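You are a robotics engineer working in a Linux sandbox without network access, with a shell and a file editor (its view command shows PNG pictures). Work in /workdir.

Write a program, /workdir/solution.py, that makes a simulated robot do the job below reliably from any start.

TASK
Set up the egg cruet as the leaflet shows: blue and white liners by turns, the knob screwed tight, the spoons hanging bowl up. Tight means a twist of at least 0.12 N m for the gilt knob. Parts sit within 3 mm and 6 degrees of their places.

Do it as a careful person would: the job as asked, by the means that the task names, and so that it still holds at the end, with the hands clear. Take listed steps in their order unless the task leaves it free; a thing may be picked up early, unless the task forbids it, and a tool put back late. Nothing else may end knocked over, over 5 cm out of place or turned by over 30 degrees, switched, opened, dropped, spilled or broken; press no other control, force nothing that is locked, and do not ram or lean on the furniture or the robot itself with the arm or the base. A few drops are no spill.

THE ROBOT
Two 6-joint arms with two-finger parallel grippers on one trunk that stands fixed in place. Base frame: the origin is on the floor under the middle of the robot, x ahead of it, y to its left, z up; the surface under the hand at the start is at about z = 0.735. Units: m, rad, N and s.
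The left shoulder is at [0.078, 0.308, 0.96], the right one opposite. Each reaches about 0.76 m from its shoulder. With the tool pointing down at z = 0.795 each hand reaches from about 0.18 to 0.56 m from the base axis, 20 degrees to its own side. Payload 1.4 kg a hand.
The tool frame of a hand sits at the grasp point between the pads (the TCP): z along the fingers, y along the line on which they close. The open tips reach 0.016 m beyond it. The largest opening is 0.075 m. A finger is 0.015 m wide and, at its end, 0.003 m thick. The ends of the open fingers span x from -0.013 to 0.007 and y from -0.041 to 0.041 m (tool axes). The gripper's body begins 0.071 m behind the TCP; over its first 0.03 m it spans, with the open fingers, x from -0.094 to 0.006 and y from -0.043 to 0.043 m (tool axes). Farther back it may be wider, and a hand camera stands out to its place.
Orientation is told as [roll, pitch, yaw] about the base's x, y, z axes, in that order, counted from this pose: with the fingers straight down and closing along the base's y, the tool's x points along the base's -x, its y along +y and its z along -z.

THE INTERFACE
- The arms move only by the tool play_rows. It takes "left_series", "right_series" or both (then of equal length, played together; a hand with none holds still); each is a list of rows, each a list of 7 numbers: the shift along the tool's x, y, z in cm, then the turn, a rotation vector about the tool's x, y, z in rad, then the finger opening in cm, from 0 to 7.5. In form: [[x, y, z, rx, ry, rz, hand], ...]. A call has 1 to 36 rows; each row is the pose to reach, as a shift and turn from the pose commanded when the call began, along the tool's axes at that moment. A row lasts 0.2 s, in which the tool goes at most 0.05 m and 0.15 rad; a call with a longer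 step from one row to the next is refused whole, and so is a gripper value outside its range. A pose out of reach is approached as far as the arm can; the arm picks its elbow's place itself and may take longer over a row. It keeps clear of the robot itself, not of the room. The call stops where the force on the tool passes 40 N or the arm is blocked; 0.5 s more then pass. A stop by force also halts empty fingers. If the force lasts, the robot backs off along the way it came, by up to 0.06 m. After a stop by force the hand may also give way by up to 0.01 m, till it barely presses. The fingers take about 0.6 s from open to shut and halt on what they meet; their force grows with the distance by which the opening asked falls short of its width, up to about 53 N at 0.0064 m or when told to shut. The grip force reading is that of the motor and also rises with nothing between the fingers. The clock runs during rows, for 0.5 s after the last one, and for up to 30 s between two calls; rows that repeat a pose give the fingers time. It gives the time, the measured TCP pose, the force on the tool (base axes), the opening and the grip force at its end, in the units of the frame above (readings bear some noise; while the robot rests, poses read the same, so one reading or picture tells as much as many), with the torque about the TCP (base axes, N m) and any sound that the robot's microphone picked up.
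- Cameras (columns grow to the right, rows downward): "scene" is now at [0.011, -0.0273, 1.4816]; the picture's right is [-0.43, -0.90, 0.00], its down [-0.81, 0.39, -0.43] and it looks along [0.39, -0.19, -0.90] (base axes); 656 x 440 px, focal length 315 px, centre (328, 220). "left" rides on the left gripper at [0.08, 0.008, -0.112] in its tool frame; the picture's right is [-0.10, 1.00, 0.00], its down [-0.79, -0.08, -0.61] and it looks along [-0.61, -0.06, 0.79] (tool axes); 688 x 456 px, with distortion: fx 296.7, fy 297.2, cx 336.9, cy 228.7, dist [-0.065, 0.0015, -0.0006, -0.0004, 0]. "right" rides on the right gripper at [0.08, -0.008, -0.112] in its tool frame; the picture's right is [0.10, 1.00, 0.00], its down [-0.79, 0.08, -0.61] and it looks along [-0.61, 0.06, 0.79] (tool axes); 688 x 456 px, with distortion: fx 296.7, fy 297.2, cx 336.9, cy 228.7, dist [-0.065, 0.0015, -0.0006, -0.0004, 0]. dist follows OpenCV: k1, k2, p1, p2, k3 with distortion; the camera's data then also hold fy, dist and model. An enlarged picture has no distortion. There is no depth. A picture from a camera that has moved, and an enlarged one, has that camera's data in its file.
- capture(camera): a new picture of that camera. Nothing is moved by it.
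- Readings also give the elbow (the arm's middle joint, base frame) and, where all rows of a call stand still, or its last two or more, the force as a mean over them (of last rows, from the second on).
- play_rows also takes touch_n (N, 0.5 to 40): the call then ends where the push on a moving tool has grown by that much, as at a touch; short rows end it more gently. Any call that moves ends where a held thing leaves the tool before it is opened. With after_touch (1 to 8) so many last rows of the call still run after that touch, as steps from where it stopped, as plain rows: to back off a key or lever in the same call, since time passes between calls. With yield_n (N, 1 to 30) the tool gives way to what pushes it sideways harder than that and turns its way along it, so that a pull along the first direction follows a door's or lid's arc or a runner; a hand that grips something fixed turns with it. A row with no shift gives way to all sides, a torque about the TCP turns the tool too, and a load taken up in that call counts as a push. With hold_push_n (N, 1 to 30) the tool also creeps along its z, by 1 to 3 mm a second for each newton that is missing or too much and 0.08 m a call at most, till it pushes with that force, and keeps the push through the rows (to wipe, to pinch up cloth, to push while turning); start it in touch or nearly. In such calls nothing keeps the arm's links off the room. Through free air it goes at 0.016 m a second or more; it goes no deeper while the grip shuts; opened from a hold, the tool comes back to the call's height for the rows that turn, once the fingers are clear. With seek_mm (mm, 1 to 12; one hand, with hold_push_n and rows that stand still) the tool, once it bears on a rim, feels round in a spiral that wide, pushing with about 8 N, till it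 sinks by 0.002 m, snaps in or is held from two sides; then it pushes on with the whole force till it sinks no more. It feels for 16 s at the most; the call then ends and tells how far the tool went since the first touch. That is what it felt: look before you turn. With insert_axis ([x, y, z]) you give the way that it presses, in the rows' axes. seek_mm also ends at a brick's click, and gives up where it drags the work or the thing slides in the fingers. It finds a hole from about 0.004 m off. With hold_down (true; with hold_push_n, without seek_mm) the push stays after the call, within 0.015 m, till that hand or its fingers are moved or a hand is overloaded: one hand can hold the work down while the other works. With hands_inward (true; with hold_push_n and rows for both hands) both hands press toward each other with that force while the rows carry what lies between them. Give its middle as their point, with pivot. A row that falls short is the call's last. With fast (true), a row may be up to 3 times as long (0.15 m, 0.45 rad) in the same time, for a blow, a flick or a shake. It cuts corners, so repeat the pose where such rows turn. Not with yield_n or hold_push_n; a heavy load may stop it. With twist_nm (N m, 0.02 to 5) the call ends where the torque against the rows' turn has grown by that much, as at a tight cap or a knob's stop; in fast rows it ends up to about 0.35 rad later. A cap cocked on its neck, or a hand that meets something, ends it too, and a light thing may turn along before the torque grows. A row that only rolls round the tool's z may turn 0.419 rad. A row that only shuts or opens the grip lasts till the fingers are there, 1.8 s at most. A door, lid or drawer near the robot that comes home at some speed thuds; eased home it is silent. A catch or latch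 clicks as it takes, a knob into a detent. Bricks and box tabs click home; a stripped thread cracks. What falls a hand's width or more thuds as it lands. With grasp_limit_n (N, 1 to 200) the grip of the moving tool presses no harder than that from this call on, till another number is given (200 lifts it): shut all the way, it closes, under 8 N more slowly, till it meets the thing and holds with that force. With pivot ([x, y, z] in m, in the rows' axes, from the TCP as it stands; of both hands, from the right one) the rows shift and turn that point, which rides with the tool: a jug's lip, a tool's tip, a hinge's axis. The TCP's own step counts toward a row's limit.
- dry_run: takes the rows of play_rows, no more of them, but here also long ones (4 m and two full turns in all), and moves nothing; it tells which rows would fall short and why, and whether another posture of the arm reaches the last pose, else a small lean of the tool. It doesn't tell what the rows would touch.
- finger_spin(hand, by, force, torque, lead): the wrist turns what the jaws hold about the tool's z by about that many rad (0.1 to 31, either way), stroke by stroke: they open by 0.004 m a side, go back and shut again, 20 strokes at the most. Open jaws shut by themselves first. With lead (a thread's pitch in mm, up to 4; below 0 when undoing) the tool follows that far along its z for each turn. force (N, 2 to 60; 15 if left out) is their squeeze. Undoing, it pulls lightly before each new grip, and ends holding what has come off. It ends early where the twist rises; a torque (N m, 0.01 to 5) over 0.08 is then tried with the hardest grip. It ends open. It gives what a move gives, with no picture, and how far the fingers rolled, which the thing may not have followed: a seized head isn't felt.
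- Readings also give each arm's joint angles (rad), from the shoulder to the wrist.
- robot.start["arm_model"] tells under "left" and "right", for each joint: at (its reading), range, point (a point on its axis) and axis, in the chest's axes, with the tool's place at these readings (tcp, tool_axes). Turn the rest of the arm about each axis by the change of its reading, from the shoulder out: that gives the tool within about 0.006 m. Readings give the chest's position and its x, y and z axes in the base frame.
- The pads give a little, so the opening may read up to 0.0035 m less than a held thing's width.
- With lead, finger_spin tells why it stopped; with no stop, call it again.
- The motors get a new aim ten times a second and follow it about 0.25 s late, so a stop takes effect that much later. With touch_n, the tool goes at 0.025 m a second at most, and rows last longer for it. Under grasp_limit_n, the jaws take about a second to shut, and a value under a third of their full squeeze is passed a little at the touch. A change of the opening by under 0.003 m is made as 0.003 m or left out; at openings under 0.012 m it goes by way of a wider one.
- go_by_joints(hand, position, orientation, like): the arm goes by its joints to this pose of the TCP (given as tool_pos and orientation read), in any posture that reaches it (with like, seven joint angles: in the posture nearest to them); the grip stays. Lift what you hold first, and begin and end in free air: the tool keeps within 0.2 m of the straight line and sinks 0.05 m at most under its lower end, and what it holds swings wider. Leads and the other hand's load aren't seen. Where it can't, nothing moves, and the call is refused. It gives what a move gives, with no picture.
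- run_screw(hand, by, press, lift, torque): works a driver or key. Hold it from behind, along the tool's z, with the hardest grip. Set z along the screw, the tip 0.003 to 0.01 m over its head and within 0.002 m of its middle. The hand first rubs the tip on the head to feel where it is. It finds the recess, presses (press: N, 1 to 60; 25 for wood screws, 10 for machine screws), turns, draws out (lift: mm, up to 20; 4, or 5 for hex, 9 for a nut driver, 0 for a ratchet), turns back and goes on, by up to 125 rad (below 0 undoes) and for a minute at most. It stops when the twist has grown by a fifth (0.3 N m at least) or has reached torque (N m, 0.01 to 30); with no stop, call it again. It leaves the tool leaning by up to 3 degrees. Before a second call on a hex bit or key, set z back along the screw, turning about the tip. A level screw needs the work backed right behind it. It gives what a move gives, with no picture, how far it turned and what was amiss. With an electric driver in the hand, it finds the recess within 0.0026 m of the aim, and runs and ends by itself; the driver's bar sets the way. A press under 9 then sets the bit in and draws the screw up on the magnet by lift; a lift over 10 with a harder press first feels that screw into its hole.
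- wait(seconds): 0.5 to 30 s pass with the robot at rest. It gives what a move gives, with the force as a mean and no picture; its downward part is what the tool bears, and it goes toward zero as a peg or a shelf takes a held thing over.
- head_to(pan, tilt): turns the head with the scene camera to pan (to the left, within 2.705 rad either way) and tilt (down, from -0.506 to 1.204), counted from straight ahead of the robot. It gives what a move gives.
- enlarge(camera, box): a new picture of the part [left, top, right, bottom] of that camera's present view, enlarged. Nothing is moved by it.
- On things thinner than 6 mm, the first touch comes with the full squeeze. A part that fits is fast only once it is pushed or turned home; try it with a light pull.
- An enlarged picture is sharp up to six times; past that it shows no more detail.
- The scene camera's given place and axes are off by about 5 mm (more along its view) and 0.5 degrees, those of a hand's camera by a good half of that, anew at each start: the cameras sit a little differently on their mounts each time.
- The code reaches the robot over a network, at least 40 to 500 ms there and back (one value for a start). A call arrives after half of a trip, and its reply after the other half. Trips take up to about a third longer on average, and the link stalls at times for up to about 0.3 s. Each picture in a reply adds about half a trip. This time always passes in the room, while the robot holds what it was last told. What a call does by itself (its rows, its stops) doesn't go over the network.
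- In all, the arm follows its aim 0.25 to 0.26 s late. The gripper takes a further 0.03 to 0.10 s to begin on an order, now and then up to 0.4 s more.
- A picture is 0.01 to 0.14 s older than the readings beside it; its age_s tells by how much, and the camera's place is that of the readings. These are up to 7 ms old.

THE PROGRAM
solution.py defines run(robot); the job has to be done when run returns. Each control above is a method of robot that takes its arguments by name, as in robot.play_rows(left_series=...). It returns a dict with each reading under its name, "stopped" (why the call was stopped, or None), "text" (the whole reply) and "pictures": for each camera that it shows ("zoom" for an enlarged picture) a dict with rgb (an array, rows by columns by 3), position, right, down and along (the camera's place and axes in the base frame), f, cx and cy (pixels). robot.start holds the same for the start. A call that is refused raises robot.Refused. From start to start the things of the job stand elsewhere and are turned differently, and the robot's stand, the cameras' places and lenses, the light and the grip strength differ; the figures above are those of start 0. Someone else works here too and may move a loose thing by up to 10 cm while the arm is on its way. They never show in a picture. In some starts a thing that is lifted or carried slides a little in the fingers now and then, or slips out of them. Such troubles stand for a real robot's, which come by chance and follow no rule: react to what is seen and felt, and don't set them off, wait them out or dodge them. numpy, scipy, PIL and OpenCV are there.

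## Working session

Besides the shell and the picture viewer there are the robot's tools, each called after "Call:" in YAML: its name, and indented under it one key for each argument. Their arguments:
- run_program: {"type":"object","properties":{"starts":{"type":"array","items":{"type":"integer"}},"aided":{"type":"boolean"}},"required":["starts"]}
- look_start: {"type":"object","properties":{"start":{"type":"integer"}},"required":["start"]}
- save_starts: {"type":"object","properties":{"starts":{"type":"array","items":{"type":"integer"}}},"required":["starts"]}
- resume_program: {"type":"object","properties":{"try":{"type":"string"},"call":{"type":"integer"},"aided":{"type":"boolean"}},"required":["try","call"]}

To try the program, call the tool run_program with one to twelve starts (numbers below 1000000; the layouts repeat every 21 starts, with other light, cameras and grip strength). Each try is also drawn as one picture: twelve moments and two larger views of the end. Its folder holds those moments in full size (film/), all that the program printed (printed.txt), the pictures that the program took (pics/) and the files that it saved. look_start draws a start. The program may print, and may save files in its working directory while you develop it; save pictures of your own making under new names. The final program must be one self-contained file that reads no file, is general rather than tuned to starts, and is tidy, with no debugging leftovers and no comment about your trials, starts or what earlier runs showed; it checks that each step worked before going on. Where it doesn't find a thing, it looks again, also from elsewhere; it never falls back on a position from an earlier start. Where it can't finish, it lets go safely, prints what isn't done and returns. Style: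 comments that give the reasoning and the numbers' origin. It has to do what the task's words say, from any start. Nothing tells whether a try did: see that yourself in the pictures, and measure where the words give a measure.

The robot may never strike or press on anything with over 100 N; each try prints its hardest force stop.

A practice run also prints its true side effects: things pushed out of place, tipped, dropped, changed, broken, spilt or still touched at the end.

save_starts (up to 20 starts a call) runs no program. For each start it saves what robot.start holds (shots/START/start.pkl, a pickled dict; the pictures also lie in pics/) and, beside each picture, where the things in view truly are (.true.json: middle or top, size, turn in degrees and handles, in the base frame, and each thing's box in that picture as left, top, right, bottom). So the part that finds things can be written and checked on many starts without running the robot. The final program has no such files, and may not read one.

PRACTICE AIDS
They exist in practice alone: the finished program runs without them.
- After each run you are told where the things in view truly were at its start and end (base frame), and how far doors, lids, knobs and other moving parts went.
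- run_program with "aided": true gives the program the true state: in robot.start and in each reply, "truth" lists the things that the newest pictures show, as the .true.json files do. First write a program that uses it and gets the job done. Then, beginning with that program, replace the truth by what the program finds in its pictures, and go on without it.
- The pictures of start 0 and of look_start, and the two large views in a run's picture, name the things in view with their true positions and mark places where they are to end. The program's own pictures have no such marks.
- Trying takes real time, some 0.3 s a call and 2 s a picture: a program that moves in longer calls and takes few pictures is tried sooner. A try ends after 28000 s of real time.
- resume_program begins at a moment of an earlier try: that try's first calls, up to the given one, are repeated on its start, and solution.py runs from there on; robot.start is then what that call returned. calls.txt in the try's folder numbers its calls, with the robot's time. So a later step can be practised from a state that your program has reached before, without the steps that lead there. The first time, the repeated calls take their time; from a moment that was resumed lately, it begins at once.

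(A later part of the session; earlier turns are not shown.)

```bash
cd /workdir; cat src/f_plan.py src/g_job.py
```

```text
# ---------------------------------------------------------------- choosing hand and grip

PAD = np.array([-1, 0, 10]) * MM  # the middle of the pads' last 12 mm, in the tool frame
TIP_CORNERS = np.array([[-5, 0, 16], [7, 0, 16]]) * MM
JAW_PLAY = 14 * MM  # the jaws come down this much wider than the thing
HOVER = 35 * MM  # from this high over a grip the camera sees the whole thing, and no finger is near it

# A grip closes across the thing's axis. It is pitched against that axis and turned about it.
PITCHES = np.arange(-180, 180, 5) * DEG
TURNS = spun(np.arange(24) * 15 * DEG)

# What each of the TURNS costs, with one row for each way in which the thing can sit in the jaws.
ROUND = np.zeros((1, 24))
SIXFOLD = np.where(np.arange(24) % 4 == np.arange(4)[:, None], 0, np.inf)
# A spoon's bowl is held by its edges (rows 0 and 2) or, more firmly, by its faces. Those turn into
# line with the pads from 30 degrees off. The leaflet shows all hollows facing outward.
OFF_LINE = np.abs(wrap(np.arange(24) - 6 * np.arange(4)[:, None], 24))
SPOON_TAKING = np.where(OFF_LINE <= [[0], [2], [0], [2]],
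                        0.03 * OFF_LINE ** 2 + [[0.3], [0], [0.3], [0]], np.inf)
SPOON_SETTING = np.where(OFF_LINE == 0, 0, 0.7 + 0.03 * OFF_LINE)

# widths: between the pads, for each row; height: of PAD on the axis; lowest: the tips stay above it;
# squeeze: in N
Handling = namedtuple("Handling", "widths height lowest squeeze taking setting")
LINER_HANDLING = Handling([41.2 * MM], 30 * MM, 23 * MM, 20, ROUND, ROUND)
HANDLING = {
    CUP: Handling([45.2 * MM], 36 * MM, 0.0, 25, ROUND, ROUND),
    BLUE_LINER: LINER_HANDLING,
    WHITE_LINER: LINER_HANDLING,
    RING: Handling([28 * MM] * 4, 13 * MM, 8 * MM, 40, SIXFOLD, SIXFOLD),
    KNOB: Handling([41.2 * MM], 27 * MM, 0.0, 30, ROUND, ROUND),
    SPOON: Handling([22 * MM, 4.5 * MM] * 2, 95 * MM, 0.0, 25, SPOON_TAKING, SPOON_SETTING),
}

# The pitches (degrees) between which the camera sees a part's foot meet its seat: below them the
# fingers hide it, above them the view is too flat, or the tip of a spoon is out of the picture.
SEEN_FROM = {SPOON: (-17, 52)}

# Where a part is or is to go: its pose, how far it rises to come clear, and the seat if it is one.
Place = namedtuple("Place", "pose entry seat")
# grip: the tool's pose in the thing's frame; end_cost: the part of the cost that falls on the place
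Plan = namedtuple("Plan", "cost end_cost arm thing grip place")


def grip_at(shape, pitch):
    """The tool's pose on an upright thing, closing along its y and pitched about that line."""
    handling, R = HANDLING[shape], leaning(0, pitch)
    below = -((TIP_CORNERS - PAD) @ R[2]).min()
    return pose(max(handling.height, handling.lowest + below) * UP - R @ PAD, R)


@cache
def all_grips(shape):
    """By pitch and turn. After the pitches come two grips on the ends, for a thing that lies
    crosswise so far out that the fingers have to point at it."""
    grips = [grip_at(shape, pitch) for pitch in PITCHES]
    for way in (1, -1) if shape is not SPOON else ():
        R = leaning(0, np.pi / 2) @ turn(way * np.pi / 2 * UP)
        grips.append(pose(shape.cloud[:, 2].max() / 2 * UP - R @ PAD, R))
    return TURNS[None] @ np.array(grips)[:, None]


def pose_costs(arm, width, tools, entry, terrain, margin=3 * MM):
    """How good each tool pose is to come down to from above `entry`: inf if it can't be done. Far
    from things and from the end of reach is good, and so are level jaws and a straight wrist."""
    costs = np.full(tools.shape[:-2], np.inf)
    fine = (np.abs(tools[..., 2, 1]) < 0.3) & (tools[..., 2, 2] < -0.35)
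    if fine.any():
        raised = tools[fine]
        raised[:, 2, 3] += max(entry + 0.015, HOVER)
        (q, low), (_, high) = arm.chain.inverse(tools[fine]), arm.chain.inverse(raised)
        reserve = np.minimum(low, high)
        costs[fine] = (np.exp(-np.maximum(reserve, 0) / (8 * MM)) + 3 * raised[:, 2, 1] ** 2
                       + 0.6 * (1 + raised[:, 2, 2]) + 0.02 * q[:, 5] ** 2
                       + 0.05 * (q[:, 4] - np.pi / 2) ** 2 + np.where(reserve > margin, 0, np.inf))
    fine = np.isfinite(costs)
    if fine.any():
        room = terrain.room(tools[fine], hand_cloud(round((width + JAW_PLAY) / MM)))
        costs[fine] += np.where(room > max(margin, 0), 3 * crowding(room), np.inf)
    return costs


def grip_costs(arms, shape, place, terrain):
    """The cost of each grip on a thing at this place, by arm, pitch, row and turn."""
    tools, widths = place.pose @ all_grips(shape), HANDLING[shape].widths
    costs = {width: [pose_costs(arm, width, tools, place.entry, terrain) for arm in arms]
             for width in set(widths)}
    costs = np.stack([costs[width] for width in widths], 2)
    if place.seat:
        grips = all_grips(shape)[:, 0]
        pitches = np.arctan2(grips[:, 0, 2], -grips[:, 2, 2])
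        extreme = np.max(pitches[:, None] / (SEEN_FROM.get(shape, (-42, 67)) * np.array(DEG)), 1)
        costs += np.where(extreme < 1, 0.7 * extreme ** 4, np.inf)[:, None, None]
    return costs


def move_costs(shape, starts, ends):
    """For each pair of places, given by their grip costs, the cost of the best grip for both."""
    starts, ends = ((np.array(costs) + extra).min(-1).reshape(len(costs), -1) for costs, extra
                    in ((starts, HANDLING[shape].taking), (ends, HANDLING[shape].setting)))
    return (starts[:, None] + ends).min(2)


def best_plan(arms, thing, start, end, place):
    handling = HANDLING[thing.shape]
    end = (end + handling.setting).min(-1)
    costs = start + handling.taking + end[..., None]
    arm, pitch, row, turn_ = np.unravel_index(np.argmin(costs), costs.shape)
    return Plan(costs.min(), end[arm, pitch, row], arms[arm], thing,
                all_grips(thing.shape)[pitch, turn_], place)


class Planner:
    """Finds the next move. Each move takes one part and sets it down, in one grip."""

    DETOUR = 2.0  # what a second move costs: as much as passing 2 mm from a thing

    def __init__(self, scene, arms):
        self.scene, self.arms, self.random = scene, arms, np.random.default_rng(0)

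    def terrain(self, *without):
        return Terrain([thing for thing in self.scene.things if thing not in without],
                       self.scene.middle[2])

    def terrain_at(self, place):
        """The fingers are meant to come close to what the part is set into or onto."""
        return self.terrain(*[thing for thing in self.scene.things
                              if place.seat and flat(thing.pose[:3, 3] - place.pose[:3, 3]) < 0.01])

    def place_of(self, thing):
        return Place(thing.pose, self.terrain(thing).depth(carry(thing.pose, thing.shape.cloud)), None)

    def spare_places(self, shape):
        """Ways to put the part down on the mat. The knob is too top-heavy to be stood up there."""
        upright = [] if shape in (KNOB, SPOON) else [resting(shape, 0, 0)]
        lying = [] if shape is RING else [resting(shape, np.pi / 2, k * np.pi / 4) for k in range(8)]
        return [Place(shifted(T, spot), 0.0, None)
                for spot in self.scene.free_spots(5) for T in upright + lying]

    def next_move(self, seats, whim):
        """Pairs the loose parts with the seats and picks a pair. `whim` is how much
        chance may weigh in, so that a move that has failed is not tried the same way for ever."""
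        places = [Place(self.scene.stand.pose @ seat.place, seat.entry, seat) for seat in seats]
        plans, stuck = [], []
        for shape in dict.fromkeys(seat.shape for seat in seats):
            things, goals = self.scene.loose(shape), [p for p in places if p.seat.shape is shape]
            if not things:
                continue
            starts = [grip_costs(self.arms, shape, self.place_of(thing), self.terrain(thing))
                      for thing in things]
            for start in starts:
                start += whim * sum(self.random.random(size) for size in np.diag(start.shape).clip(1))
            ends = [grip_costs(self.arms, shape, goal, self.terrain_at(goal)) for goal in goals]
            costs = move_costs(shape, starts, ends)
            ways = [[flat(thing.middle - goal.pose[:3, 3]) ** 2 for goal in goals] for thing in things]
            for i, j in zip(*linear_sum_assignment(np.minimum(costs, 20) + ways)):
                plans.append(best_plan(self.arms, things[i], starts[i], ends[j], goals[j]))
                stuck.append((things[i], starts[i], ends))
        if not plans:
            raise NotFound(f"no {seats[0].shape.name} is to be seen")
        easy = [plan for plan in plans if plan.cost < 2 * self.DETOUR + 2 * whim]
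        if easy:  # as the work goes on, parts get easier to take and seats harder to get at
            return min(easy, key=lambda plan: plan.cost - 2 * plan.end_cost)
        best = min(plans + [self.detour(*case) for case in stuck], key=lambda plan: plan.cost)
        if not np.isfinite(best.cost):
            raise Trouble(f"no hand can bring the {best.thing.shape.name} to its place")
        return best

    def detour(self, thing, start, ends):
        """The first move of the best way by up to three stops on the mat, where the part can be
        taken anew: from another side or by the other hand."""
        shape, places, terrain = thing.shape, self.spare_places(thing.shape), self.terrain(thing)
        stops = [grip_costs(self.arms, shape, place, terrain) for place in places]
        between, rest = move_costs(shape, stops, stops), move_costs(shape, stops, ends).min(1)
        for _ in range(2):
            rest = np.minimum(rest, (between + rest).min(1) + self.DETOUR)
        costs = move_costs(shape, [start], stops)[0] + rest + self.DETOUR
        k = np.argmin(costs)
        return best_plan(self.arms, thing, start, stops[k], places[k])._replace(cost=costs[k])


# ---------------------------------------------------------------- the job

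def parking_pose(arm):
    """Beside its own shoulder, where the arm hides nothing of the table from the head."""
    way = np.sign(arm.model.points[0][1])
    return pose([0.12, 0.53 * way, 0.97], leaning(1.3 * way, 0.1))


def aligned(T, like):
    """T turned about its own axis to the turn that `like` has."""
    return T @ spun(yaw_of(inv(T) @ like))[0]


class Job:
    PATIENCE = 8  # troubles in a row after which the job is given up

    def __init__(self, robot):
        self.robot, self.scene = robot, Scene(robot)
        self.arms = [Arm(robot, side) for side in ("left", "right")]
        self.planner = Planner(self.scene, self.arms)
        self.troubles, self.tight = 0, False

    def park(self, arm):
        if np.linalg.norm(difference(arm.aimed, parking_pose(arm))) > 0.15:
            arm.travel(parking_pose(arm), self.planner.terrain())

    # ------------------------------------------------------------ seeing from the hand

    def sight_host(self, arm, view, host, window, others=()):
        """Where the stand or the rack, with all that is on it, seems to be from this hand."""
        shape, rest = self.scene.whole(host)
        tilt = min(0.07, 4 * window)
        guesses = host.pose @ spun(np.arange(-int(tilt / 0.03), int(tilt / 0.03) + 1) * 0.03)
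        match = locate(view, shape, guesses, (window, window, 0.6 * window), doubt(window / 2, tilt),
                       rest + arm.solids + list(others))
        if match.score < LIKELY:
            raise Trouble(f"the {arm.side} hand can't make out the {host.shape.name}")
        return match.pose

    def sight_loose(self, arm, thing):
        """Where a part seems to be from the hand that hovers over it. The head has placed it to a
        cm. A spoon is too thin to tell its distance, so its tip is placed by the rack."""
        points, others = carry(thing.pose, thing.shape.cloud[::20]), solids(self.scene.things, thing)
        view = arm.look(points, 0.05 if thing.host else 0.025)
        guess, window, spread = thing.pose, (0.018, 0.018, 0.012), doubt(0.008, 0.04)
        if thing.host:
            motion = self.sight_host(arm, view, thing.host, 0.015) @ inv(thing.host.pose)
            guess, window, spread = motion @ guess, [3 * MM] * 3, doubt(1 * MM, [0.03, 0.03, 0.15])
            others = [(solid, motion @ T) for solid, T in others]
        match = locate_part(view, thing.shape, [guess], window, spread, others + arm.solids)
        if match.score < LIKELY:
            raise Trouble(f"the {thing.shape.name} is not where it was")
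        return match.pose

    def sight_load(self, arm, view):
        """How the part sits in the fingers. The pads keep it centred, but it may slide along them or
        swing about their middle; a wide search has to match clearly better to be believed."""
        shape, T, others = arm.load.shape, arm.tool @ arm.load.pose, arm.solids
        axes, pad = arm.tool[:3, :3], pose(carry(arm.tool, PAD))
        lever = T[:3, 3] - pad[:3, 3]
        firm = fit([(view, others)], shape, T, 2 * MM, T,
                   doubt([1.5 * MM, 0.7 * MM, 1.5 * MM], [0.02, 0.05, 0.03], axes, lever))
        swings = [pad @ pose(rotation=turn(a * DEG * axes[:, 1])) @ inv(pad) @ T
                  for a in range(-20, 21, 2 if shape is SPOON else 5)]
        slid = locate_part(view, shape, swings, [8 * MM] * 3,
                           doubt([4 * MM, 1 * MM, 4 * MM], [0.03, 0.1, 0.05], axes, lever), others)
        match = slid if slid.score > firm.score + 0.08 else firm
        if match.score < 0.25:
            raise Trouble(f"the {shape.name} can't be made out in the fingers")
        arm.load.pose = inv(arm.tool) @ match.pose

    def look_at_seat(self, arm, shape, T):
        """A picture of a part at T and of the stand round about. Gives it, and the stand's pose."""
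        stand = self.scene.stand
        marks = carry(stand.pose, polar(0.09, np.arange(12) * 30 * DEG))
        view = arm.look(np.vstack([marks[flat(marks - T[:3, 3]) < 0.11], carry(T, shape.cloud[::20])]), 0.015)
        return view, self.sight_host(arm, view, stand, 0.008, shape.at(T))

    # ------------------------------------------------------------ finding the hand by the stand

    def viewpoints(self, arm, count):
        """Tool poses from which the camera sees the stand, with postures as unlike as may be."""
        middle = self.scene.stand.pose[:3, 3] + 0.02 * UP
        bearing, poses = np.arctan2(*(middle - arm.model.points[0])[1::-1]), []
        for swing, pitch, slant, far in product(range(-75, 76, 15), range(0, 41, 10), (35, 45, 55),
                                                (0.27, 0.31, 0.35)):
            if 8 < slant - pitch < 38:  # the stand then shows between or beyond the fingertips
                R, heading = leaning(bearing + swing * DEG, pitch * DEG), bearing + swing * DEG
                eye = middle + far * polar(-np.sin(slant * DEG), heading, np.cos(slant * DEG))
                poses.append(pose(eye - R @ arm.mount[:3, 3], R))
        poses = np.array(poses)
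        q, reserve = arm.chain.inverse(poses)
        fine = (reserve > 0.01) & (poses[:, 2, 3] > middle[2] + 0.06)
        fine &= self.planner.terrain().room(poses, hand_cloud(75)) > 0.027
        if not fine.any():
            raise Trouble(f"the {arm.side} hand can't get a view of the stand")
        poses, q = poses[fine], q[fine] * [1, 1, 1, 1, 1, 0.4]
        chosen = [np.argmax(poses[:, 2, 3])]  # the highest first, while the hand's place is unsure
        while len(chosen) < count:
            chosen.append(np.argmax(np.linalg.norm(q[:, None] - q[chosen], axis=2).min(1)))
        return poses[chosen]

    def calibrate(self, arm):
        """Looks at the stand from several sides. The same pictures show the fingertips, which tell
        where the camera sits on the hand."""
        stand, views = self.scene.stand, []
        marks = polar(0.078, np.arange(3) * 120 * DEG, 0.02)
        for goal in self.viewpoints(arm, 4):
            arm.travel(goal, self.planner.terrain())
            tips = carry(arm.tool, box((-0.02, 0.01), (-0.045, 0.045), (0.016,)))
            window = 0.02 if views else 0.04
            views.append(arm.look(np.vstack([around(stand.pose, 0.105), tips]), window))
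            seen = self.sight_host(arm, views[-1], stand, window)
            arm.calibrate(carry(seen, marks), carry(stand.pose, marks))
        for view in views:
            view.camera = arm.mount
        lines, shifts = finger_lines(arm.width), lattice(1.5 * MM, 9 * MM, 9 * MM, 10 * MM)
        scores = sum(view.scan(lines, np.eye(4), shifts, 1.5 * MM) for view in views)
        fingers = fit([(view, []) for view in views], lines, pose(shifts[np.argmax(scores)]),
                      2 * MM, np.eye(4), doubt(4 * MM, 0.002))
        arm.seen_tcp = carry(inv(arm.mount), fingers.pose[:3, 3])
        arm.calibrate()

    # ------------------------------------------------------------ taking and setting down

    def take(self, plan):
        """Hovers, looks, comes down, grips and lifts the part clear."""
        arm, thing, shape, handling = plan.arm, plan.thing, plan.thing.shape, HANDLING[plan.thing.shape]
        depth = self.planner.place_of(thing).entry
        arm.opening = max(handling.widths) + JAW_PLAY
        arm.travel(shifted(thing.pose @ plan.grip, HOVER * UP), self.planner.terrain())
        seen = self.sight_loose(arm, thing)
        grasp = aligned(seen, thing.pose) @ plan.grip
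        arm.sink(shifted(grasp, 0.5 * HOVER * UP))
        if arm.lower(grasp) > 3 * MM:
            raise Trouble(f"the fingers met something on their way down to the {shape.name}")
        arm.jaws(0, grasp_limit_n=handling.squeeze)
        self.scene.things.remove(thing)
        if not any(0.5 * width < arm.width < width + 4 * MM for width in handling.widths):
            raise Trouble(f"the {shape.name} is not between the fingers")
        held = inv(arm.tool) @ seen
        if shape is SPOON and arm.width < 7 * MM:  # the bowl has turned into line with the pads
            held = held @ spun(wrap(np.arctan2(held[1, 1], held[1, 0]), np.pi))[0]
        held[1, 3] -= carry(held @ plan.grip, PAD)[1]  # the jaws have centred it
        arm.load, arm.load_width = Thing(shape, held), arm.width
        arm.rise(depth + 0.02, 0.005)

    def best_turn(self, arm, place, margin):
        """The part's pose at the place, turned so as to suit the hand best, and what that costs."""
        goals = place.pose @ TURNS
        costs = HANDLING[arm.load.shape].setting[0] + pose_costs(
            arm, arm.width, goals @ inv(arm.load.pose), place.entry, self.planner.terrain_at(place), margin)
        return costs.min(), goals[np.argmin(costs)]

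    def line_up(self, arm, place, goal):
        """Brings the part to 3 mm over the seat's mouth, by two looks at both of them. Gives the
        tool's pose with the part seated."""
        shape, stand = arm.load.shape, self.scene.stand
        for gap in (10 * MM, 6 * MM):
            view, seen = self.look_at_seat(arm, shape, arm.tool @ arm.load.pose)
            self.sight_load(arm, view)
            target = seen @ inv(stand.pose) @ goal
            if shape is SPOON:  # the ring has some play, and its holes go with it
                ring = seen @ inv(stand.pose) @ self.scene.seated(RING)[0].pose
                others = arm.solids + shape.at(arm.tool @ arm.load.pose) + [
                    (solid, seen @ inv(stand.pose) @ T) for solid, T
                    in solids(self.scene.seated(SPOON) + self.scene.seated(KNOB))]
                ring = locate_part(view, RING, [ring], [2 * MM] * 3, doubt(1 * MM, [0.01, 0.01, 0.1]), others).pose
                ring = ring @ spun(wrap(yaw_of(inv(seen) @ ring), 60 * DEG) - yaw_of(inv(seen) @ ring))[0]
                hole = carry(ring, place.seat.place[:3, 3] * [1, 1, 0] + 5 * MM * UP)
                target = pose(hole - 73 * MM * target[:3, 2], target[:3, :3])
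            tool = target @ inv(arm.load.pose)
            arm.sink(shifted(tool, (place.entry + gap) * UP), 0.003)
        for gap in (5 * MM, 4 * MM, 3 * MM):  # the joints' friction leaves a miss that they can read
            if flat((arm.tool @ arm.load.pose - target)[:3, 3]) > 0.6 * MM:
                arm.sink(shifted(tool, (place.entry + gap) * UP), 0.003)
        return tool

    def seat(self, arm, place):
        """Sets the held part on its seat and sees that it sits."""
        shape = arm.load.shape
        cost, goal = self.best_turn(arm, place, 0)
        if not np.isfinite(cost):
            raise Trouble(f"the {shape.name} is held so that it can't be brought to its place")
        arm.travel(shifted(goal @ inv(arm.load.pose), (place.entry + 0.018) * UP), self.planner.terrain())
        for _ in range(4):
            tool = self.line_up(arm, place, goal)
            left = arm.lower(shifted(tool, -1.5 * MM * UP)) - 1.5 * MM
            if left < max(0.5 * place.entry, 3 * MM):
                break
            arm.rise(place.entry + 0.018 - left)
        else:
            raise Trouble(f"the {shape.name} does not go onto its seat")
        expected = arm.tool @ arm.load.pose
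        self.let_go(arm)
        view, stand = self.look_at_seat(arm, shape, expected)
        expected = stand @ inv(self.scene.stand.pose) @ goal
        others = [(solid, stand @ inv(self.scene.stand.pose) @ T) for solid, T in solids(self.scene.things)]
        match = locate_part(view, shape, [expected], (0.005, 0.005, 0.012), doubt(1.5 * MM, 0.04),
                            others + arm.solids)
        if match.score < 0.3 or not self.scene.enter(shape, match.pose, stand).seat:
            raise Trouble(f"the {shape.name} does not sit as it should")

    def put_down(self, arm, places):
        """Sets the held part on the mat, where the next survey finds it."""
        cost, goal = min((self.best_turn(arm, place, 0) for place in places), key=lambda pair: pair[0])
        if not np.isfinite(cost):
            raise Trouble(f"the {arm.load.shape.name} can't be put down anywhere")
        tool = goal @ inv(arm.load.pose)
        arm.travel(shifted(tool, 0.025 * UP), self.planner.terrain())
        self.sight_load(arm, arm.look(carry(arm.tool @ arm.load.pose, arm.load.shape.cloud[::20]), 0.015))
        arm.lower(shifted(goal @ inv(arm.load.pose), -3 * MM * UP))
        self.let_go(arm)

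    def let_go(self, arm):
        arm.load = None
        arm.jaws(max(arm.width + JAW_PLAY, arm.opening))
        arm.rise(HOVER)

    def move_a_part(self, seats):
        plan = self.planner.next_move(self.scene.open_seats(seats), 0.3 * max(self.troubles - 1, 0))
        self.take(plan)
        if plan.place.seat:
            self.seat(plan.arm, plan.place)
        else:
            self.put_down(plan.arm, [plan.place])

    # ------------------------------------------------------------ the whole

    def withdraw(self, arm):
        """From wherever a trouble has left it, the hand gets empty and out of the way."""
        if np.linalg.norm(difference(arm.aimed, parking_pose(arm))) < 0.15:
            return
        if arm.load:
            arm.rise(self.planner.terrain().depth(carry(arm.tool @ arm.load.pose, arm.load.shape.cloud)) + 0.02)
            self.put_down(arm, self.planner.spare_places(arm.load.shape))
        else:
            self.let_go(arm)

    def persist(self, action, done, limit):
        """Repeats the action, each time after a fresh look over the table, until it is done."""
        for _ in range(limit):
            if done():
                return
            try:
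                action()
                self.troubles = 0
            except Trouble as trouble:
                print(trouble)
                self.troubles += 1
                for arm in self.arms:
                    self.withdraw(arm)
                if self.troubles >= self.PATIENCE:
                    raise
            for arm in self.arms:
                self.park(arm)
            self.scene.survey()
        if not done():
            raise Trouble("it does not get any further")

    def prepare(self):
        for arm in self.arms:
            self.park(arm)
        self.scene.find_fixtures()
        self.scene.survey()
        for arm in self.arms:
            self.calibrate(arm)
            self.park(arm)

    def fill(self, seats):
        self.persist(lambda: self.move_a_part(seats), lambda: not self.scene.open_seats(seats), 30)

    def run(self):
        self.prepare()
        for seats in STEPS:
            self.fill(seats)


def run(robot):
    Job(robot).run()
```

```bash
cd /workdir; cat src/z_dev.py src/z_exp.py mk.sh seg.sh brief.py rec.py fake.py; ls; ls tries 2>/dev/null | tail -20
```

```text
# ================================================================ development only
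import pickle, time, traceback
np.set_printoptions(precision=4, suppress=True, linewidth=170)
_LOG = open('log.txt', 'w'); _REC = []; _STATE = dict(depth=0, n=0, t0=time.time(), job=None)
def log(*a): print('[%3d %5.0f]' % (_STATE['n'], time.time() - _STATE['t0']), *a, file=_LOG, flush=True)
def ptxt(T): return '%s t%.1f y%.0f' % ((T[:3, 3] * 1000).round(1), tilt_of(T) / DEG, yaw_of(T) / DEG)
def dtxt(A, B): d = difference(A, B); return '%s %s' % ((d[:3] * 1000).round(1), (d[3:] / DEG).round(1))
def _registry():
    out = {}
    for name in ('STAND', 'CUP', 'BLUE_LINER', 'RING', 'KNOB', 'SPOON', 'RACK', 'LEAFLET', 'DECK'):
        for i, (s, _) in enumerate(globals()[name].pieces): out.setdefault(id(s), (name, i))
    for i, (s, _) in enumerate(hand_shape(0).pieces): out[id(s)] = ('hand', i)
    return out
_REG = _registry()
_view_init = View.__init__
def _vi(self, picture, camera): _view_init(self, picture, camera); self.picture = picture
View.__init__ = _vi
_locate = locate
def locate(view, shape, guesses, window, spread, others=(), tries=3):
    m = _locate(view, shape, guesses, window, spread, others, tries)
    if view.size[0] < 700 and 'along' in view.picture:
        hand = view.camera[2, 3] < 1.3
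        if not hasattr(view, 'jpg'): view.jpg = cv2.imencode('.jpg', view.picture['rgb'], [1, 97, cv2.IMWRITE_JPEG_SAMPLING_FACTOR, cv2.IMWRITE_JPEG_SAMPLING_FACTOR_444])[1]
        _REC.append(dict(n=_STATE['n'], jpg=view.jpg, lens={k: view.picture[k] for k in ('f', 'cx', 'cy')}, camera=view.camera.copy(), name=shape.name, hand=hand,
                         pieces=[(_REG.get(id(s)), T) for s, T in shape.pieces], guesses=np.array(guesses), window=window, spread=spread, tries=tries,
                         others=[(_REG.get(id(s)), T) for s, T in others], pose=m.pose, score=m.score, tag=_STATE.get('tag')))
        if hand: log('  #%d %s %.2f' % (len(_REC) - 1, shape.name, m.score), dtxt(m.pose, guesses[len(guesses) // 2]))
    return m
def _wrap(cls, name, after=None, before=None):
    f = getattr(cls, name)
    def g(self, *a, **k):
        if before: before(self, *a, **k)
        r = f(self, *a, **k)
        if after: after(self, r, *a, **k)
        return r
    setattr(cls, name, g)
def _moved(tag):
    return lambda s, r, goal, *a, **k: log(' ', tag, s.side[0], 'err', dtxt(s.tool, goal), 'F', s.reply[s.side + '_force'], 'w %.1f' % (s.width * 1000), s.reply['stopped'] or '')
_wrap(Arm, 'glide', _moved('glide')); _wrap(Arm, 'travel', _moved('travel'))
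_wrap(Arm, 'jaws', lambda s, r, *a, **k: log('  jaws', 'w %.1f' % (s.width * 1000), 'f', s.reply[s.side + '_grasp_force'], 'F', s.reply[s.side + '_force']))
_wrap(Job, 'calibrate', lambda s, r, arm: log('CAL', arm.side, (arm.errors[:6] / DEG).round(1), (arm.errors[6:9] * 1000).round(1), (arm.errors[12:15] * 1000).round(1)))
def _plan(s, p, *a, **k):
    _STATE['tag'] = 'take'
    log('TAKE', p.thing.shape.name, p.arm.side, 'cost %.2f' % p.cost, ptxt(p.thing.pose), 'turn %.0f' % (yaw_of(p.grip @ pose(rotation=FINGERS_DOWN)) / DEG),
        'pitch %.0f' % (np.arccos(-p.grip[2, 2]) / DEG), '->', ptxt(p.place.pose), 'seat' if p.place.seat else 'RELAY')
_wrap(Job, 'take', before=_plan)
_wrap(Job, 'seat', None, lambda s, *a: _STATE.update(tag='seat'))
_wrap(Job, 'put_down', None, lambda s, *a: log('NOTE put down'))
_wrap(Arm, 'lower', lambda s, r, *a, **k: log('LEFT %.1f' % (r * 1000)))
def _load_before(s, arm, view): _STATE['held'] = arm.tool @ arm.load.pose
_wrap(Job, 'sight_load', lambda s, r, arm, view: log('  HELD', dtxt(arm.tool @ arm.load.pose, _STATE['held']), 'firm %.2f' % _STATE['firm']), _load_before)
def _lined(s, tool, arm, place, goal): log('  LINED', dtxt(arm.tool @ arm.load.pose, tool @ arm.load.pose), 'target', dtxt(tool @ arm.load.pose, goal))
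_wrap(Job, 'line_up', _lined)
def _entered(s, r, shape, T, stand):
    L = inv(stand) @ T; near = min((q for q in SEATS if q.shape is shape), key=lambda q: np.linalg.norm(q.place[:3, 3] - L[:3, 3]))
    log('ENTER', shape.name, 'ok' if r.seat else 'OFF', dtxt(L, near.place))
_wrap(Scene, 'enter', _entered)
_fit = fit
def fit(sights, shape, T, reach, expected, spread):
    m = _fit(sights, shape, T, reach, expected, spread)
    if reach == 2 * MM: _STATE['firm'] = m.score
    return m
_print = print
def print(*a, **k):
    _print(*a, **k)
    if 'file' not in k: log('NOTE', *a)
def _surveyed(s, r):
    old = _STATE.get('known', []); _STATE['known'] = list(s.things)
    log('SURVEY missing', {k.name: v for k, v in s.missing().items()}, 'new', '; '.join(t.shape.name + ptxt(t.pose) for t in s.loose(*KIT) if t not in old and (old or t.shape is KNOB or tilt_of(t.pose) > 0.1)))
_wrap(Scene, 'survey', _surveyed)
class _Robot:
    def __init__(s, r): s.r = r; s.start = r.start; s.Refused = r.Refused
    def __getattr__(s, name):
        def f(**k):
            r = getattr(s.r, name)(**k); _STATE['n'] += name != 'dry_run'; _STATE['reply'] = r
            if r.get('truth'): _STATE['truth'] = r['truth']
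            extra = [l for l in r['text'].split('\n') if any(w in l.lower() for w in ('sound', 'heard', 'short', 'slip', 'left the', 'touch', 'stop', 'sank', 'felt'))]
            if extra: log('   TEXT', name, extra)
            return r
        return f
_run = run
def run(robot):
    try: (globals().get('experiment') or _run)(_Robot(robot))
    except Exception: log(traceback.format_exc()); print(traceback.format_exc()[-300:])
    finally: log('END'); pickle.dump(_REC, open('rec.pkl', 'wb'))
def experiment(robot):
    job = Job(robot); job.prepare()
    job.fill(STEPS[2]); job.fill(STEPS[3])
    scene = job.scene; knob = scene.seated(KNOB)[0]
    place = Place(pose(knob.pose[:3, 3]), 0.0, knob.seat)
    costs = grip_costs(job.arms, KNOB, place, job.planner.terrain_at(place))[:, :len(PITCHES), 0]
    costs += ((PITCHES - 12 * DEG) / (20 * DEG))[:, None] ** 2
    for count in (11, 9, 7, 5, 3):
        runs = sum(np.roll(costs, k, -1) for k in range(count))
        if np.isfinite(runs).any(): break
    a, p, first = np.unravel_index(np.argmin(runs), runs.shape); arm = job.arms[a]; grip = all_grips(KNOB)[p, first]
    sweep = (count - 1) * 15 * DEG
    log('STROKE', arm.side, PITCHES[p] / DEG, first, count, runs.min() / count)
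    arm.opening = 0.041
    arm.travel(shifted(place.pose @ grip, HOVER * UP), job.planner.terrain())
    def rd(): r = arm.reply; return 'F %s T %s q5 %.2f w %.1f %s' % (r[arm.side + '_force'], r[arm.side + '_torque'], arm.q[5], arm.width * 1000, (r['stopped'] or '')[:90])
    scene.things.remove(knob); stops = 0
    for k in range(26):
        view, seen = job.look_at_seat(arm, KNOB, knob.pose)
        guess = seen @ inv(scene.stand.pose) @ knob.pose
        m = locate(view, KNOB, [guess], (0.002, 0.002, 0.006), doubt([1 * MM, 1 * MM, 4 * MM], 0.03), arm.solids + [(s, seen @ inv(scene.stand.pose) @ T) for s, T in solids(scene.things)])
        log('KNOB', k, ptxt(inv(seen) @ m.pose), 'stand', dtxt(seen, scene.stand.pose))
        axis = pose(carry(seen, [0, 0, (inv(seen) @ m.pose)[2, 3]]))
        if k == 0:
            arm.sink(shifted(axis @ grip, 0.5 * HOVER * UP)); arm.lower(axis @ grip)
        else: arm.sink(axis @ grip)
        arm.jaws(0, grasp_limit_n=12); log('   grip', dtxt(arm.tool, axis @ grip), rd())
        angles = np.linspace(0, -sweep, 31)[1:]
        path = axis @ spun(angles) @ grip
        arm.aim = arm.q
        stop = arm.play(arm.chain.inverse(path)[0], 0.01, twist_nm=0.1)
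        got = yaw_of(inv(axis) @ arm.tool @ inv(grip))
        log('   turned %.0f' % (got / DEG), dtxt(arm.tool, axis @ spun(got)[0] @ grip), rd())
        if stop:
            stops += 1
            for j in range(6):
                arm.read(robot.wait(seconds=1)); log('      wait', rd())
                g = yaw_of(inv(axis) @ arm.tool @ inv(grip))
                arm.play(arm.chain.inverse(axis @ spun([g - 0.02, g - 0.04]) @ grip)[0], 0.01); log('      more %.1f' % (yaw_of(inv(axis) @ arm.tool @ inv(grip)) / DEG), rd())
            got = yaw_of(inv(axis) @ arm.tool @ inv(grip))
        arm.jaws(0.041); log('   open', rd())
        if stops >= 2: break
        arm.aim = arm.q
        arm.play(arm.chain.inverse(axis @ spun(np.linspace(got, 0, 31)[1:]) @ grip)[0], 0.01); log('   back', dtxt(arm.tool, axis @ grip), rd())
    arm.rise(HOVER); scene.things.append(knob); job.park(arm); scene.survey()
    job.fill(STEPS[4])
#!/bin/bash
cd /workdir; cat src/[a-x]_*.py > solution.py
[ "$1" = final ] || cat src/z_dev.py >> solution.py
[ "$1" = exp ] && cat src/z_exp.py >> solution.py
python -m py_compile solution.py; wc -l solution.py
#!/bin/bash
# seg.sh RUN from to : the log between two call numbers
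awk -v a=$2 -v b=$3 '{n=substr($0,2,3)+0} n>=a && n<=b' runs/$1*/log.txt | grep -v "TEXT play_rows .\"stopped in row . (.* hand): the force on the tool changed" | sed -E 's/stopped in row ([0-9]+) .*: the force on the tool changed.*/TOUCH row \1/; s/^\[ *([0-9]+) +[0-9]+\] +/\1 /; s/ +/ /g' | cut -c1-170
import sys,glob,re
# one line per part from the run logs
for d in sorted(glob.glob('/workdir/runs/%s*'%sys.argv[1])):
    print('==',d.split('/')[-1]); cur=''
    for l in open(d+'/log.txt'):
        m=re.match(r'\[ *(\d+) +(\d+)\] +(.*)',l)
        if not m:
            if 'Error' in l or 'Trouble:' in l: print(cur); cur=''; print('  ',l.strip()[:200])
            continue
        n,t,x=m.groups()
        if x.startswith('TAKE'):
            if cur: print(cur)
            w=re.match(r'TAKE (.*) (left|right) cost (\S+) .* turn (\S+) pitch (\S+)',x); cur='%s %s %s c%s p%s%s%s'%(n,w[1],w[2][0],w[3],w[5],' t'+w[4] if w[1]=='spoon' else '',' RELAY' if 'RELAY' in x else '')
        elif x.startswith('#') and cur and '-s' in sys.argv: cur+=' '+re.match(r'#\d+ \D*(\S+)',x)[1][1:]
        elif x.startswith('LEFT'): cur+=' L'+x.split()[1]
        elif x.startswith('ENTER'): cur+=' '+re.sub(' +',' ',re.search('(ok|OFF).*',x)[0])
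        elif x.startswith('TEXT'): cur+=' !'+('t' if 'as much as was asked' in x and 'ound' not in x else x[5:150])
        elif x.startswith('SURVEY') and not re.match(r'SURVEY missing \{\} new *$',x): print(cur); cur=''; print('  ',n,x[:200])
        elif x.startswith('NOTE'): cur+=' |'+x[5:160]
        elif x.startswith('END'): print(cur); print('  END',n,'calls',t,'s')
import sys
from dev import *
def piece(key):
    if key is None: return None
    name,i=key
    return (hand_shape(0) if name=='hand' else globals()[name]).pieces[i][0]
def load(run): return pickle.load(open(glob.glob('/workdir/runs/%s*/rec.pkl'%run)[0],'rb'))
def unpack(r):
    pic=dict(r['lens'],rgb=cv2.imdecode(r['jpg'],1))
    view=View(pic,r['camera']); view.picture=pic
    shape=Shape(r['name'],[(piece(k),T) for k,T in r['pieces'] if k is not None])
    others=[(piece(k),T) for k,T in r['others'] if k is not None]
    return view,shape,others
def show(r,guess=True,im=None,raw=False):
    view,shape,others=unpack(r)
    if im is None: im=view.picture['rgb'].copy()
    if raw: return im
    if guess: im=draw(view,[(shape,r['guesses'][len(r['guesses'])//2])],im,col=(0,160,255),others=others)
    return draw(view,[(shape,r['pose'])],im,others=others)
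if __name__=='__main__':
    R=load(sys.argv[1]); ims=[]
    guess='-g' in sys.argv
    ids=[a for a in sys.argv[2:] if a[0]!='-']
    for k in ids:
        im=None
        for j in k.rstrip('r').split('+'): r=R[int(j)]; im=show(r,guess,im,k.endswith('r'))
        cv2.putText(im,'#%s %s %.2f'%(k,r['name'],r['score']),(5,22),0,0.7,(255,255,0),2)
        ims.append(cv2.resize(im,(688,456)))
    n=1 if len(ims)==1 else 2 if len(ims)<=4 else 3
    while len(ims)%n: ims.append(np.zeros_like(ims[0]))
    im=np.vstack([np.hstack(ims[i:i+n]) for i in range(0,len(ims),n)])
    if n==3: im=cv2.resize(im,None,fx=0.75,fy=0.75,interpolation=cv2.INTER_AREA)
    cv2.imwrite('pics/r.png',im[...,::-1])
"""Kinematic stand-in for the robot: exercises planning and travel without pictures."""
import sys,os,types
os.chdir('/tmp')
src=open('/workdir/solution.py').read()
M=types.ModuleType('sol'); exec(compile(src,'/workdir/solution.py','exec'),M.__dict__)
os.chdir('/workdir')
import numpy as np,pickle,json,glob
from scipy.spatial.transform import Rotation
from vis import *
pose,turn,UP,DEG=M.pose,M.turn,M.UP,M.DEG
def layout(s,scene):
    tr=json.load(open(glob.glob(f'shots/{s}/pics/*scene.true.json')[0]))['things']
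    for f in glob.glob(f'shots/{s}/pics/*.true.json'):
        for t in json.load(open(f))['things']:
            if not any(np.allclose(t['centre'],u['centre']) for u in tr): tr.append(t)
    try: tr=pickle.load(open(f'runs/008_start{s}/log.pkl','rb'))[0]['truth']
    except: pass
    sp=min([t['centre'] for t in tr if t['name']=='egg spoon'],key=lambda c:c[1]); S=pose([sp[0]-0.129,sp[1]-0.11,0.759])
    scene.stand=M.Thing(M.STAND,S); scene.rack=M.Thing(M.RACK,pose([sp[0],sp[1]+0.125,0.743])); scene.middle=S[:3,3]+M.MAT*UP
    scene.things+=[scene.stand,scene.rack]+[M.Thing(M.SPOON,scene.rack.pose@p,scene.rack) for p in M.SLOT_PLACES]
    for t in tr:
        sh={'silver':M.CUP,'blue':M.BLUE_LINER,'white':M.WHITE_LINER,'spoon':M.RING}.get(t['name'].split()[0])
        if sh: scene.things.append(M.Thing(sh,pose([*t['centre'][:2],t['foot_top_z'][0]+(0.005 if t['tilt'] else 0)],turn((t['yaw']+30)*DEG*UP))))
    scene.things.append(M.Thing(M.KNOB,M.shifted(M.resting(M.KNOB,np.pi/2,s*50*DEG),scene.middle+[0.2,-0.12,0])))
    for sh,n in scene.missing().items():
        for _ in range(n): scene.things.append(M.Thing(sh,pose(scene.free_spots(1)[0])))
class Fake:
    class Refused(Exception): pass
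    def __init__(s,k):
        s.start=pickle.load(open(f'shots/{k}/start.pkl','rb')); s.state={a:b for a,b in s.start.items() if a!='pictures'}; s.state.update(stopped=None,text='')
        s.T={h:pose(s.start[h+'_tool_pos'],rpy2R(s.start[h+'_orientation'])) for h in ('left','right')}; s.width=0.045; s.rows=0
    def play_rows(s,**k):
        for h in ('left','right'):
            if h+'_series' in k:
                rows=np.array(k[h+'_series']); assert len(rows)<=36 and rows[:,6].max()<=7.5 and rows[:,6].min()>=0
                full=np.vstack([np.zeros(7),rows]); s.rows+=len(rows)
                assert np.linalg.norm(np.diff(full[:,:3],axis=0),axis=1).max()<=5,'step'
                r=Rotation.from_rotvec(full[:,3:6]); assert (r[:-1].inv()*r[1:]).magnitude().max()<=0.15,'turn'
                s.T[h]=s.T[h]@pose(rows[-1,:3]/100,turn(rows[-1,3:6]))
                s.state[h+'_tool_pos']=s.T[h][:3,3].copy(); s.state[h+'_orientation']=Rotation.from_matrix(s.T[h][:3,:3]@R0).as_euler('xyz')
                s.state[h+'_grip_width']=rows[-1,6]/100 if rows[-1,6]>0 else s.width
        return dict(s.state)
    def __getattr__(s,n): return lambda **k: dict(s.state)
class FV:
    def __init__(s,c): s.camera=c
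    def scan(s,shape,T,shifts,*a): return -np.linalg.norm(shifts,axis=1)
def go(k):
    r=Fake(k); M._STATE['firm']=0.9
    M.locate=lambda view,shape,guesses,window,spread,others=(),tries=3: M.Match(guesses[len(guesses)//2],0.9,spread*0.01)
    M.fit=lambda sights,shape,T,reach,expected,spread: M.Match(T,0.9,spread*0.01)
    M.Arm.look=lambda s,*a,**k: FV(s.tool@s.mount)
    M.Scene.find_fixtures=lambda s:layout(k,s); M.Scene.survey=lambda s:None
    take,put=M.Job.take,M.Job.put_down
    def tk(s,plan,*a,**k):
        r.width=M.HANDLING[plan.thing.shape].widths[0]
        if plan.thing.shape is M.SPOON and abs(plan.grip[0,1])>0.7: r.width=0.0044
        return take(s,plan,*a,**k)
    def pd(s,arm,places):
        sh=arm.load.shape; put(s,arm,places); s.scene.things.append(M.Thing(sh,places[0].pose))
    M.Job.take,M.Job.put_down=tk,pd; M.run(r); M.Job.take,M.Job.put_down=take,put
    return r
if __name__=='__main__':
    for k in sys.argv[1:]: print(k,go(int(k)).rows)
__pycache__
ba.pkl
ba.py
ba2.py
ba3.py
base.py
brief.py
dev.py
dims.py
fake.py
feas.py
gm.py
grid.py
kcal.py
kin.py
kmap.py
mk.sh
mont.py
pics
prof.py
rec.pkl
rec.py
runs
seg.sh
shots
solution.py
src
start0
t1.py
t2.py
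t3.py
t4.py
tab.py
vis.py
```

View /workdir/start0/pics/000_scene.png

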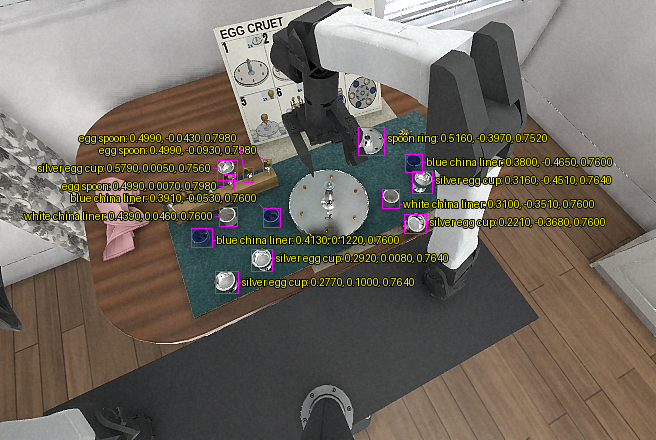

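```bash
cd /workdir; ls runs | tail -24; ls runs/019_start3; python brief.py 019; cat dev.py | head -50
```

```text
008_start19
008_start2
008_start3
008_start5
008_start7
009_start0
009_start13
009_start16
009_start8
010_start4
011_start4
012_start4
013_start4
014_start4
015_start3
015_start4
016_start3
016_start4
017_start4
018_start4
019_start12
019_start14
019_start3
019_start4
calls.txt
film
film.png
log.txt
pics
printed.txt
rec.pkl
solution.py
== 019_start12

   28 SURVEY missing {'knob': 1} new ring[ 539.  -188.   744.8] t6.2 y39
46 ring r c0.14 p15 !t L-0.1 L2.4 ok [-0.3 -0. 1.1] [-0. -0.4 59.9]
   68 SURVEY missing {'knob': 1} new 
 |no knob is to be seen
   73 SURVEY missing {'knob': 1} new 
 |no knob is to be seen
   78 SURVEY missing {'knob': 1} new 
 |no knob is to be seen
   84 SURVEY missing {'knob': 1} new 
 |no knob is to be seen
   89 SURVEY missing {'knob': 1} new 
 |no knob is to be seen
   94 SURVEY missing {'knob': 1} new 
 |no knob is to be seen
   99 SURVEY missing {'knob': 1} new 
 |no knob is to be seen
   104 SURVEY missing {'knob': 1} new 
 |no knob is to be seen |^^^
  END 104 calls 245 s
== 019_start14

   29 SURVEY missing {} new knob[ 606.3 -406.5  750.6] t87.5 y-44
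47 ring r c0.21 p25 |the ring is not where it was
   59 SURVEY missing {} new ring[ 600.8 -221.4  738.7] t0.5 y12
59 ring r c0.16 p20 !t L-0.5 L2.1 ok [ 0.2 -0.3 0.9] [ 0.4 -0.5 59.6]
83 knob r c3.27 p115 RELAY !t L14.5 |the fingers met something on their way down to the knob
95 knob r c3.27 p115 RELAY !t !t L13.6 |the fingers met something on their way down to the knob
108 knob r c3.79 p115 RELAY !t !t L14.5 |the fingers met something on their way down to the knob
120 knob r c4.03 p115 RELAY L1.6 |put down L3.3
   141 SURVEY missing {} new knob[ 442.4 -406.8  751. ] t83.2 y-93
141 knob r c0.65 p50 L-1.5 L1.8 OFF [ 4.2 2. -2.9] [ 0.3 -0.7 30. ] |the knob does not sit as it should
   167 SURVEY missing {'knob': 1} new 
 |no knob is to be seen
   171 SURVEY missing {'knob': 1} new 
 |no knob is to be seen
   175 SURVEY missing {'knob': 1} new 
 |no knob is to be seen
   179 SURVEY missing {'knob': 1} new 
 |no knob is to be seen
   183 SURVEY missing {'knob': 1} new 
 |no knob is to be seen
   187 SURVEY missing {'knob': 1} new 
 |no knob is to be seen
   191 SURVEY missing {'knob': 1} new 
 |no knob is to be seen |^^^
  END 191 calls 361 s
== 019_start3

   28 SURVEY missing {} new cup[572.7 299.5 743.2] t15.7 y-0; knob[ 527.4 -348.6  756. ] t92.1 y157
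46 ring r c0.09 p10 L2.0 L2.4 ok [-0.5 -0.8 1.2] [ 0.1 -0.3 60.4]
69 knob r c3.09 p90 RELAY !t !t !t L2.0 |put down L3.9
   91 SURVEY missing {} new knob[ 480.7 -218.   754.8] t89.6 y-91
91 knob r c0.92 p55 L2.1 L0.8 ok [ 2.3 2.1 -1.8] [ 0.7 -1.3 45. ] L0.5 !play_rows ['stopped in row 17 (right hand): the torque grew by the amount asked; the commanded pose is now the measured one'] !play_rows ['stopped in row 3 (right hand): the torque grew by the amount asked; the commanded pose is now the measured one']
239 spoon l c1.82 p25 t90 L0.0 !t L1.7 OFF [0.5 1. 6.4] [-0.6 0.1 1.9] |the spoon does not sit as it should
   267 SURVEY missing {} new spoon[413.7 -54.8 783. ] t0.6 y-178
267 spoon l c1.52 p10 t90 L0.5 L7.5 OFF [ 0.5 -3.2 9.7] [ -0.6 -0.1 105.8] |the spoon does not sit as it should
   295 SURVEY missing {} new spoon[393.7 -24.4 786.3] t0.5 y-14
295 spoon l c2.17 p15 t90 L1.2 !t L79.0 !t L84.7 !t !t !t L61.3 !t !t L77.3 |the spoon does not go onto its seat |put down
   <run_path>.Trouble: the spoon does not go onto its seat

   <run_path>.Trouble: the spoon can't be put down anywhere
 |~~~~~~~~~~~^^^^^^^^^^^^^^^^^^^^^^^^^^^^^^^^^^^^^^^^^^^^^^^^
   <run_path>.Trouble: the spoon can't be put down anywhere

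  END 345 calls 702 s
== 019_start4

   27 SURVEY missing {} new ring[ 629.4 -475.8  746.1] t6.4 y51; knob[ 537.3 -533.8  746.7] t2.6 y0
45 ring r c0.43 p35 !t !t L7.8 |the fingers met something on their way down to the ring
57 ring r c0.43 p35 !t L-0.3 L6.7 ok [-1.6 -0.4 1. ] [-0.2 -0.5 61. ]
81 knob r c0.11 p20 !t !t !t L1.6 L-0.7 ok [-2.8 -0.5 1.2] [ 0.2 -0.2 45. ] L0.3 !play_rows ['stopped in row 10 (right hand): the torque grew by the amount asked; the commanded pose is now the measured one'] !play_rows ['stopped in row 2 (right hand): the torque grew by the amount asked; the commanded pose is now the measured one']
233 spoon l c2.27 p45 t-75 L0.6 !t !t L5.2 ok [ 2.3 -4.2 3.4] [ -1.6 1.1 150.3]
259 spoon r c2.08 p30 t75 !t L14.7 |the fingers met something on their way down to the spoon
270 spoon r c2.08 p30 t75 L0.7 !t L79.0 L2.7 ok [ 0.3 -1.2 -1.2] [ 0.6 -2.2 -179.9]
305 spoon r c2.25 p35 t0 !t L8.1 |the fingers met something on their way down to the spoon
316 spoon r c2.25 p35 t0 !t L-1.0 L4.5 OFF [-2.7 -3. 6.3] [ 1.7 0.2 -29.4] |the spoon does not sit as it should
   345 SURVEY missing {'spoon': 1} new 
345 spoon r c2.67 p40 t60 !t !t L5.0 |the fingers met something on their way down to the spoon
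   361 SURVEY missing {'spoon': 1} new 
361 spoon l c3.12 p35 t-75 !t !t !t !t !t L4.7 |the fingers met something on their way down to the spoon
   380 SURVEY missing {'spoon': 1} new 
380 spoon l c3.16 p35 t-60 L1.6 !t !t L75.2 !t !t !t L63.8 !t L79.9 !t !t L75.7 |the spoon does not go onto its seat |put down
   <run_path>.Trouble: the spoon does not go onto its seat

   <run_path>.Trouble: the spoon can't be put down anywhere
 |~~~~~~~~~~~^^^^^^^^^^^^^^^^^^^^^^^^^^^^^^^^^^^^^^^^^^^^^^^^
   <run_path>.Trouble: the spoon can't be put down anywhere

  END 425 calls 831 s
import glob,pickle,json,time,sys
for f in sorted(glob.glob('/workdir/src/[a-x]_*.py')): exec(compile(open(f).read(),f,'exec'))
from vis import grid,loadpic
np.set_printoptions(precision=4,suppress=True,linewidth=170)
def draw(view,items,im=None,k=1,col=(255,0,0),others=()):
    if im is None:
        im=np.clip(view.layers[...,:3],0,255).astype(np.uint8)
        if k!=1: im=cv2.resize(im,None,fx=k,fy=k,interpolation=cv2.INTER_CUBIC)
        im=np.ascontiguousarray(im)
    for shape,T in items:
        P,N,t=view.outline(shape,T,others)
        for p in (view.pixels(carry(T,P))+0.5)*k-0.5: cv2.circle(im,(int(round(p[0]*16)),int(round(p[1]*16))),12,col,-1,cv2.LINE_AA,4)
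    return im
def crop(view,im,P,half,k=1,out=300):
    p=(view.pixels(P)+0.5)*k; h=int(half*view.pixels_per_metre(P)*k)
    return cv2.resize(cv2.getRectSubPix(im,(2*h,2*h),(float(p[0]),float(p[1]))),(out,out),interpolation=cv2.INTER_AREA if 2*h>out else cv2.INTER_CUBIC)
def ptxt(T): return '%s tilt %.1f yaw %.1f'%((T[:3,3]*1000).round(1),tilt_of(T)/DEG,yaw_of(T)/DEG)
```

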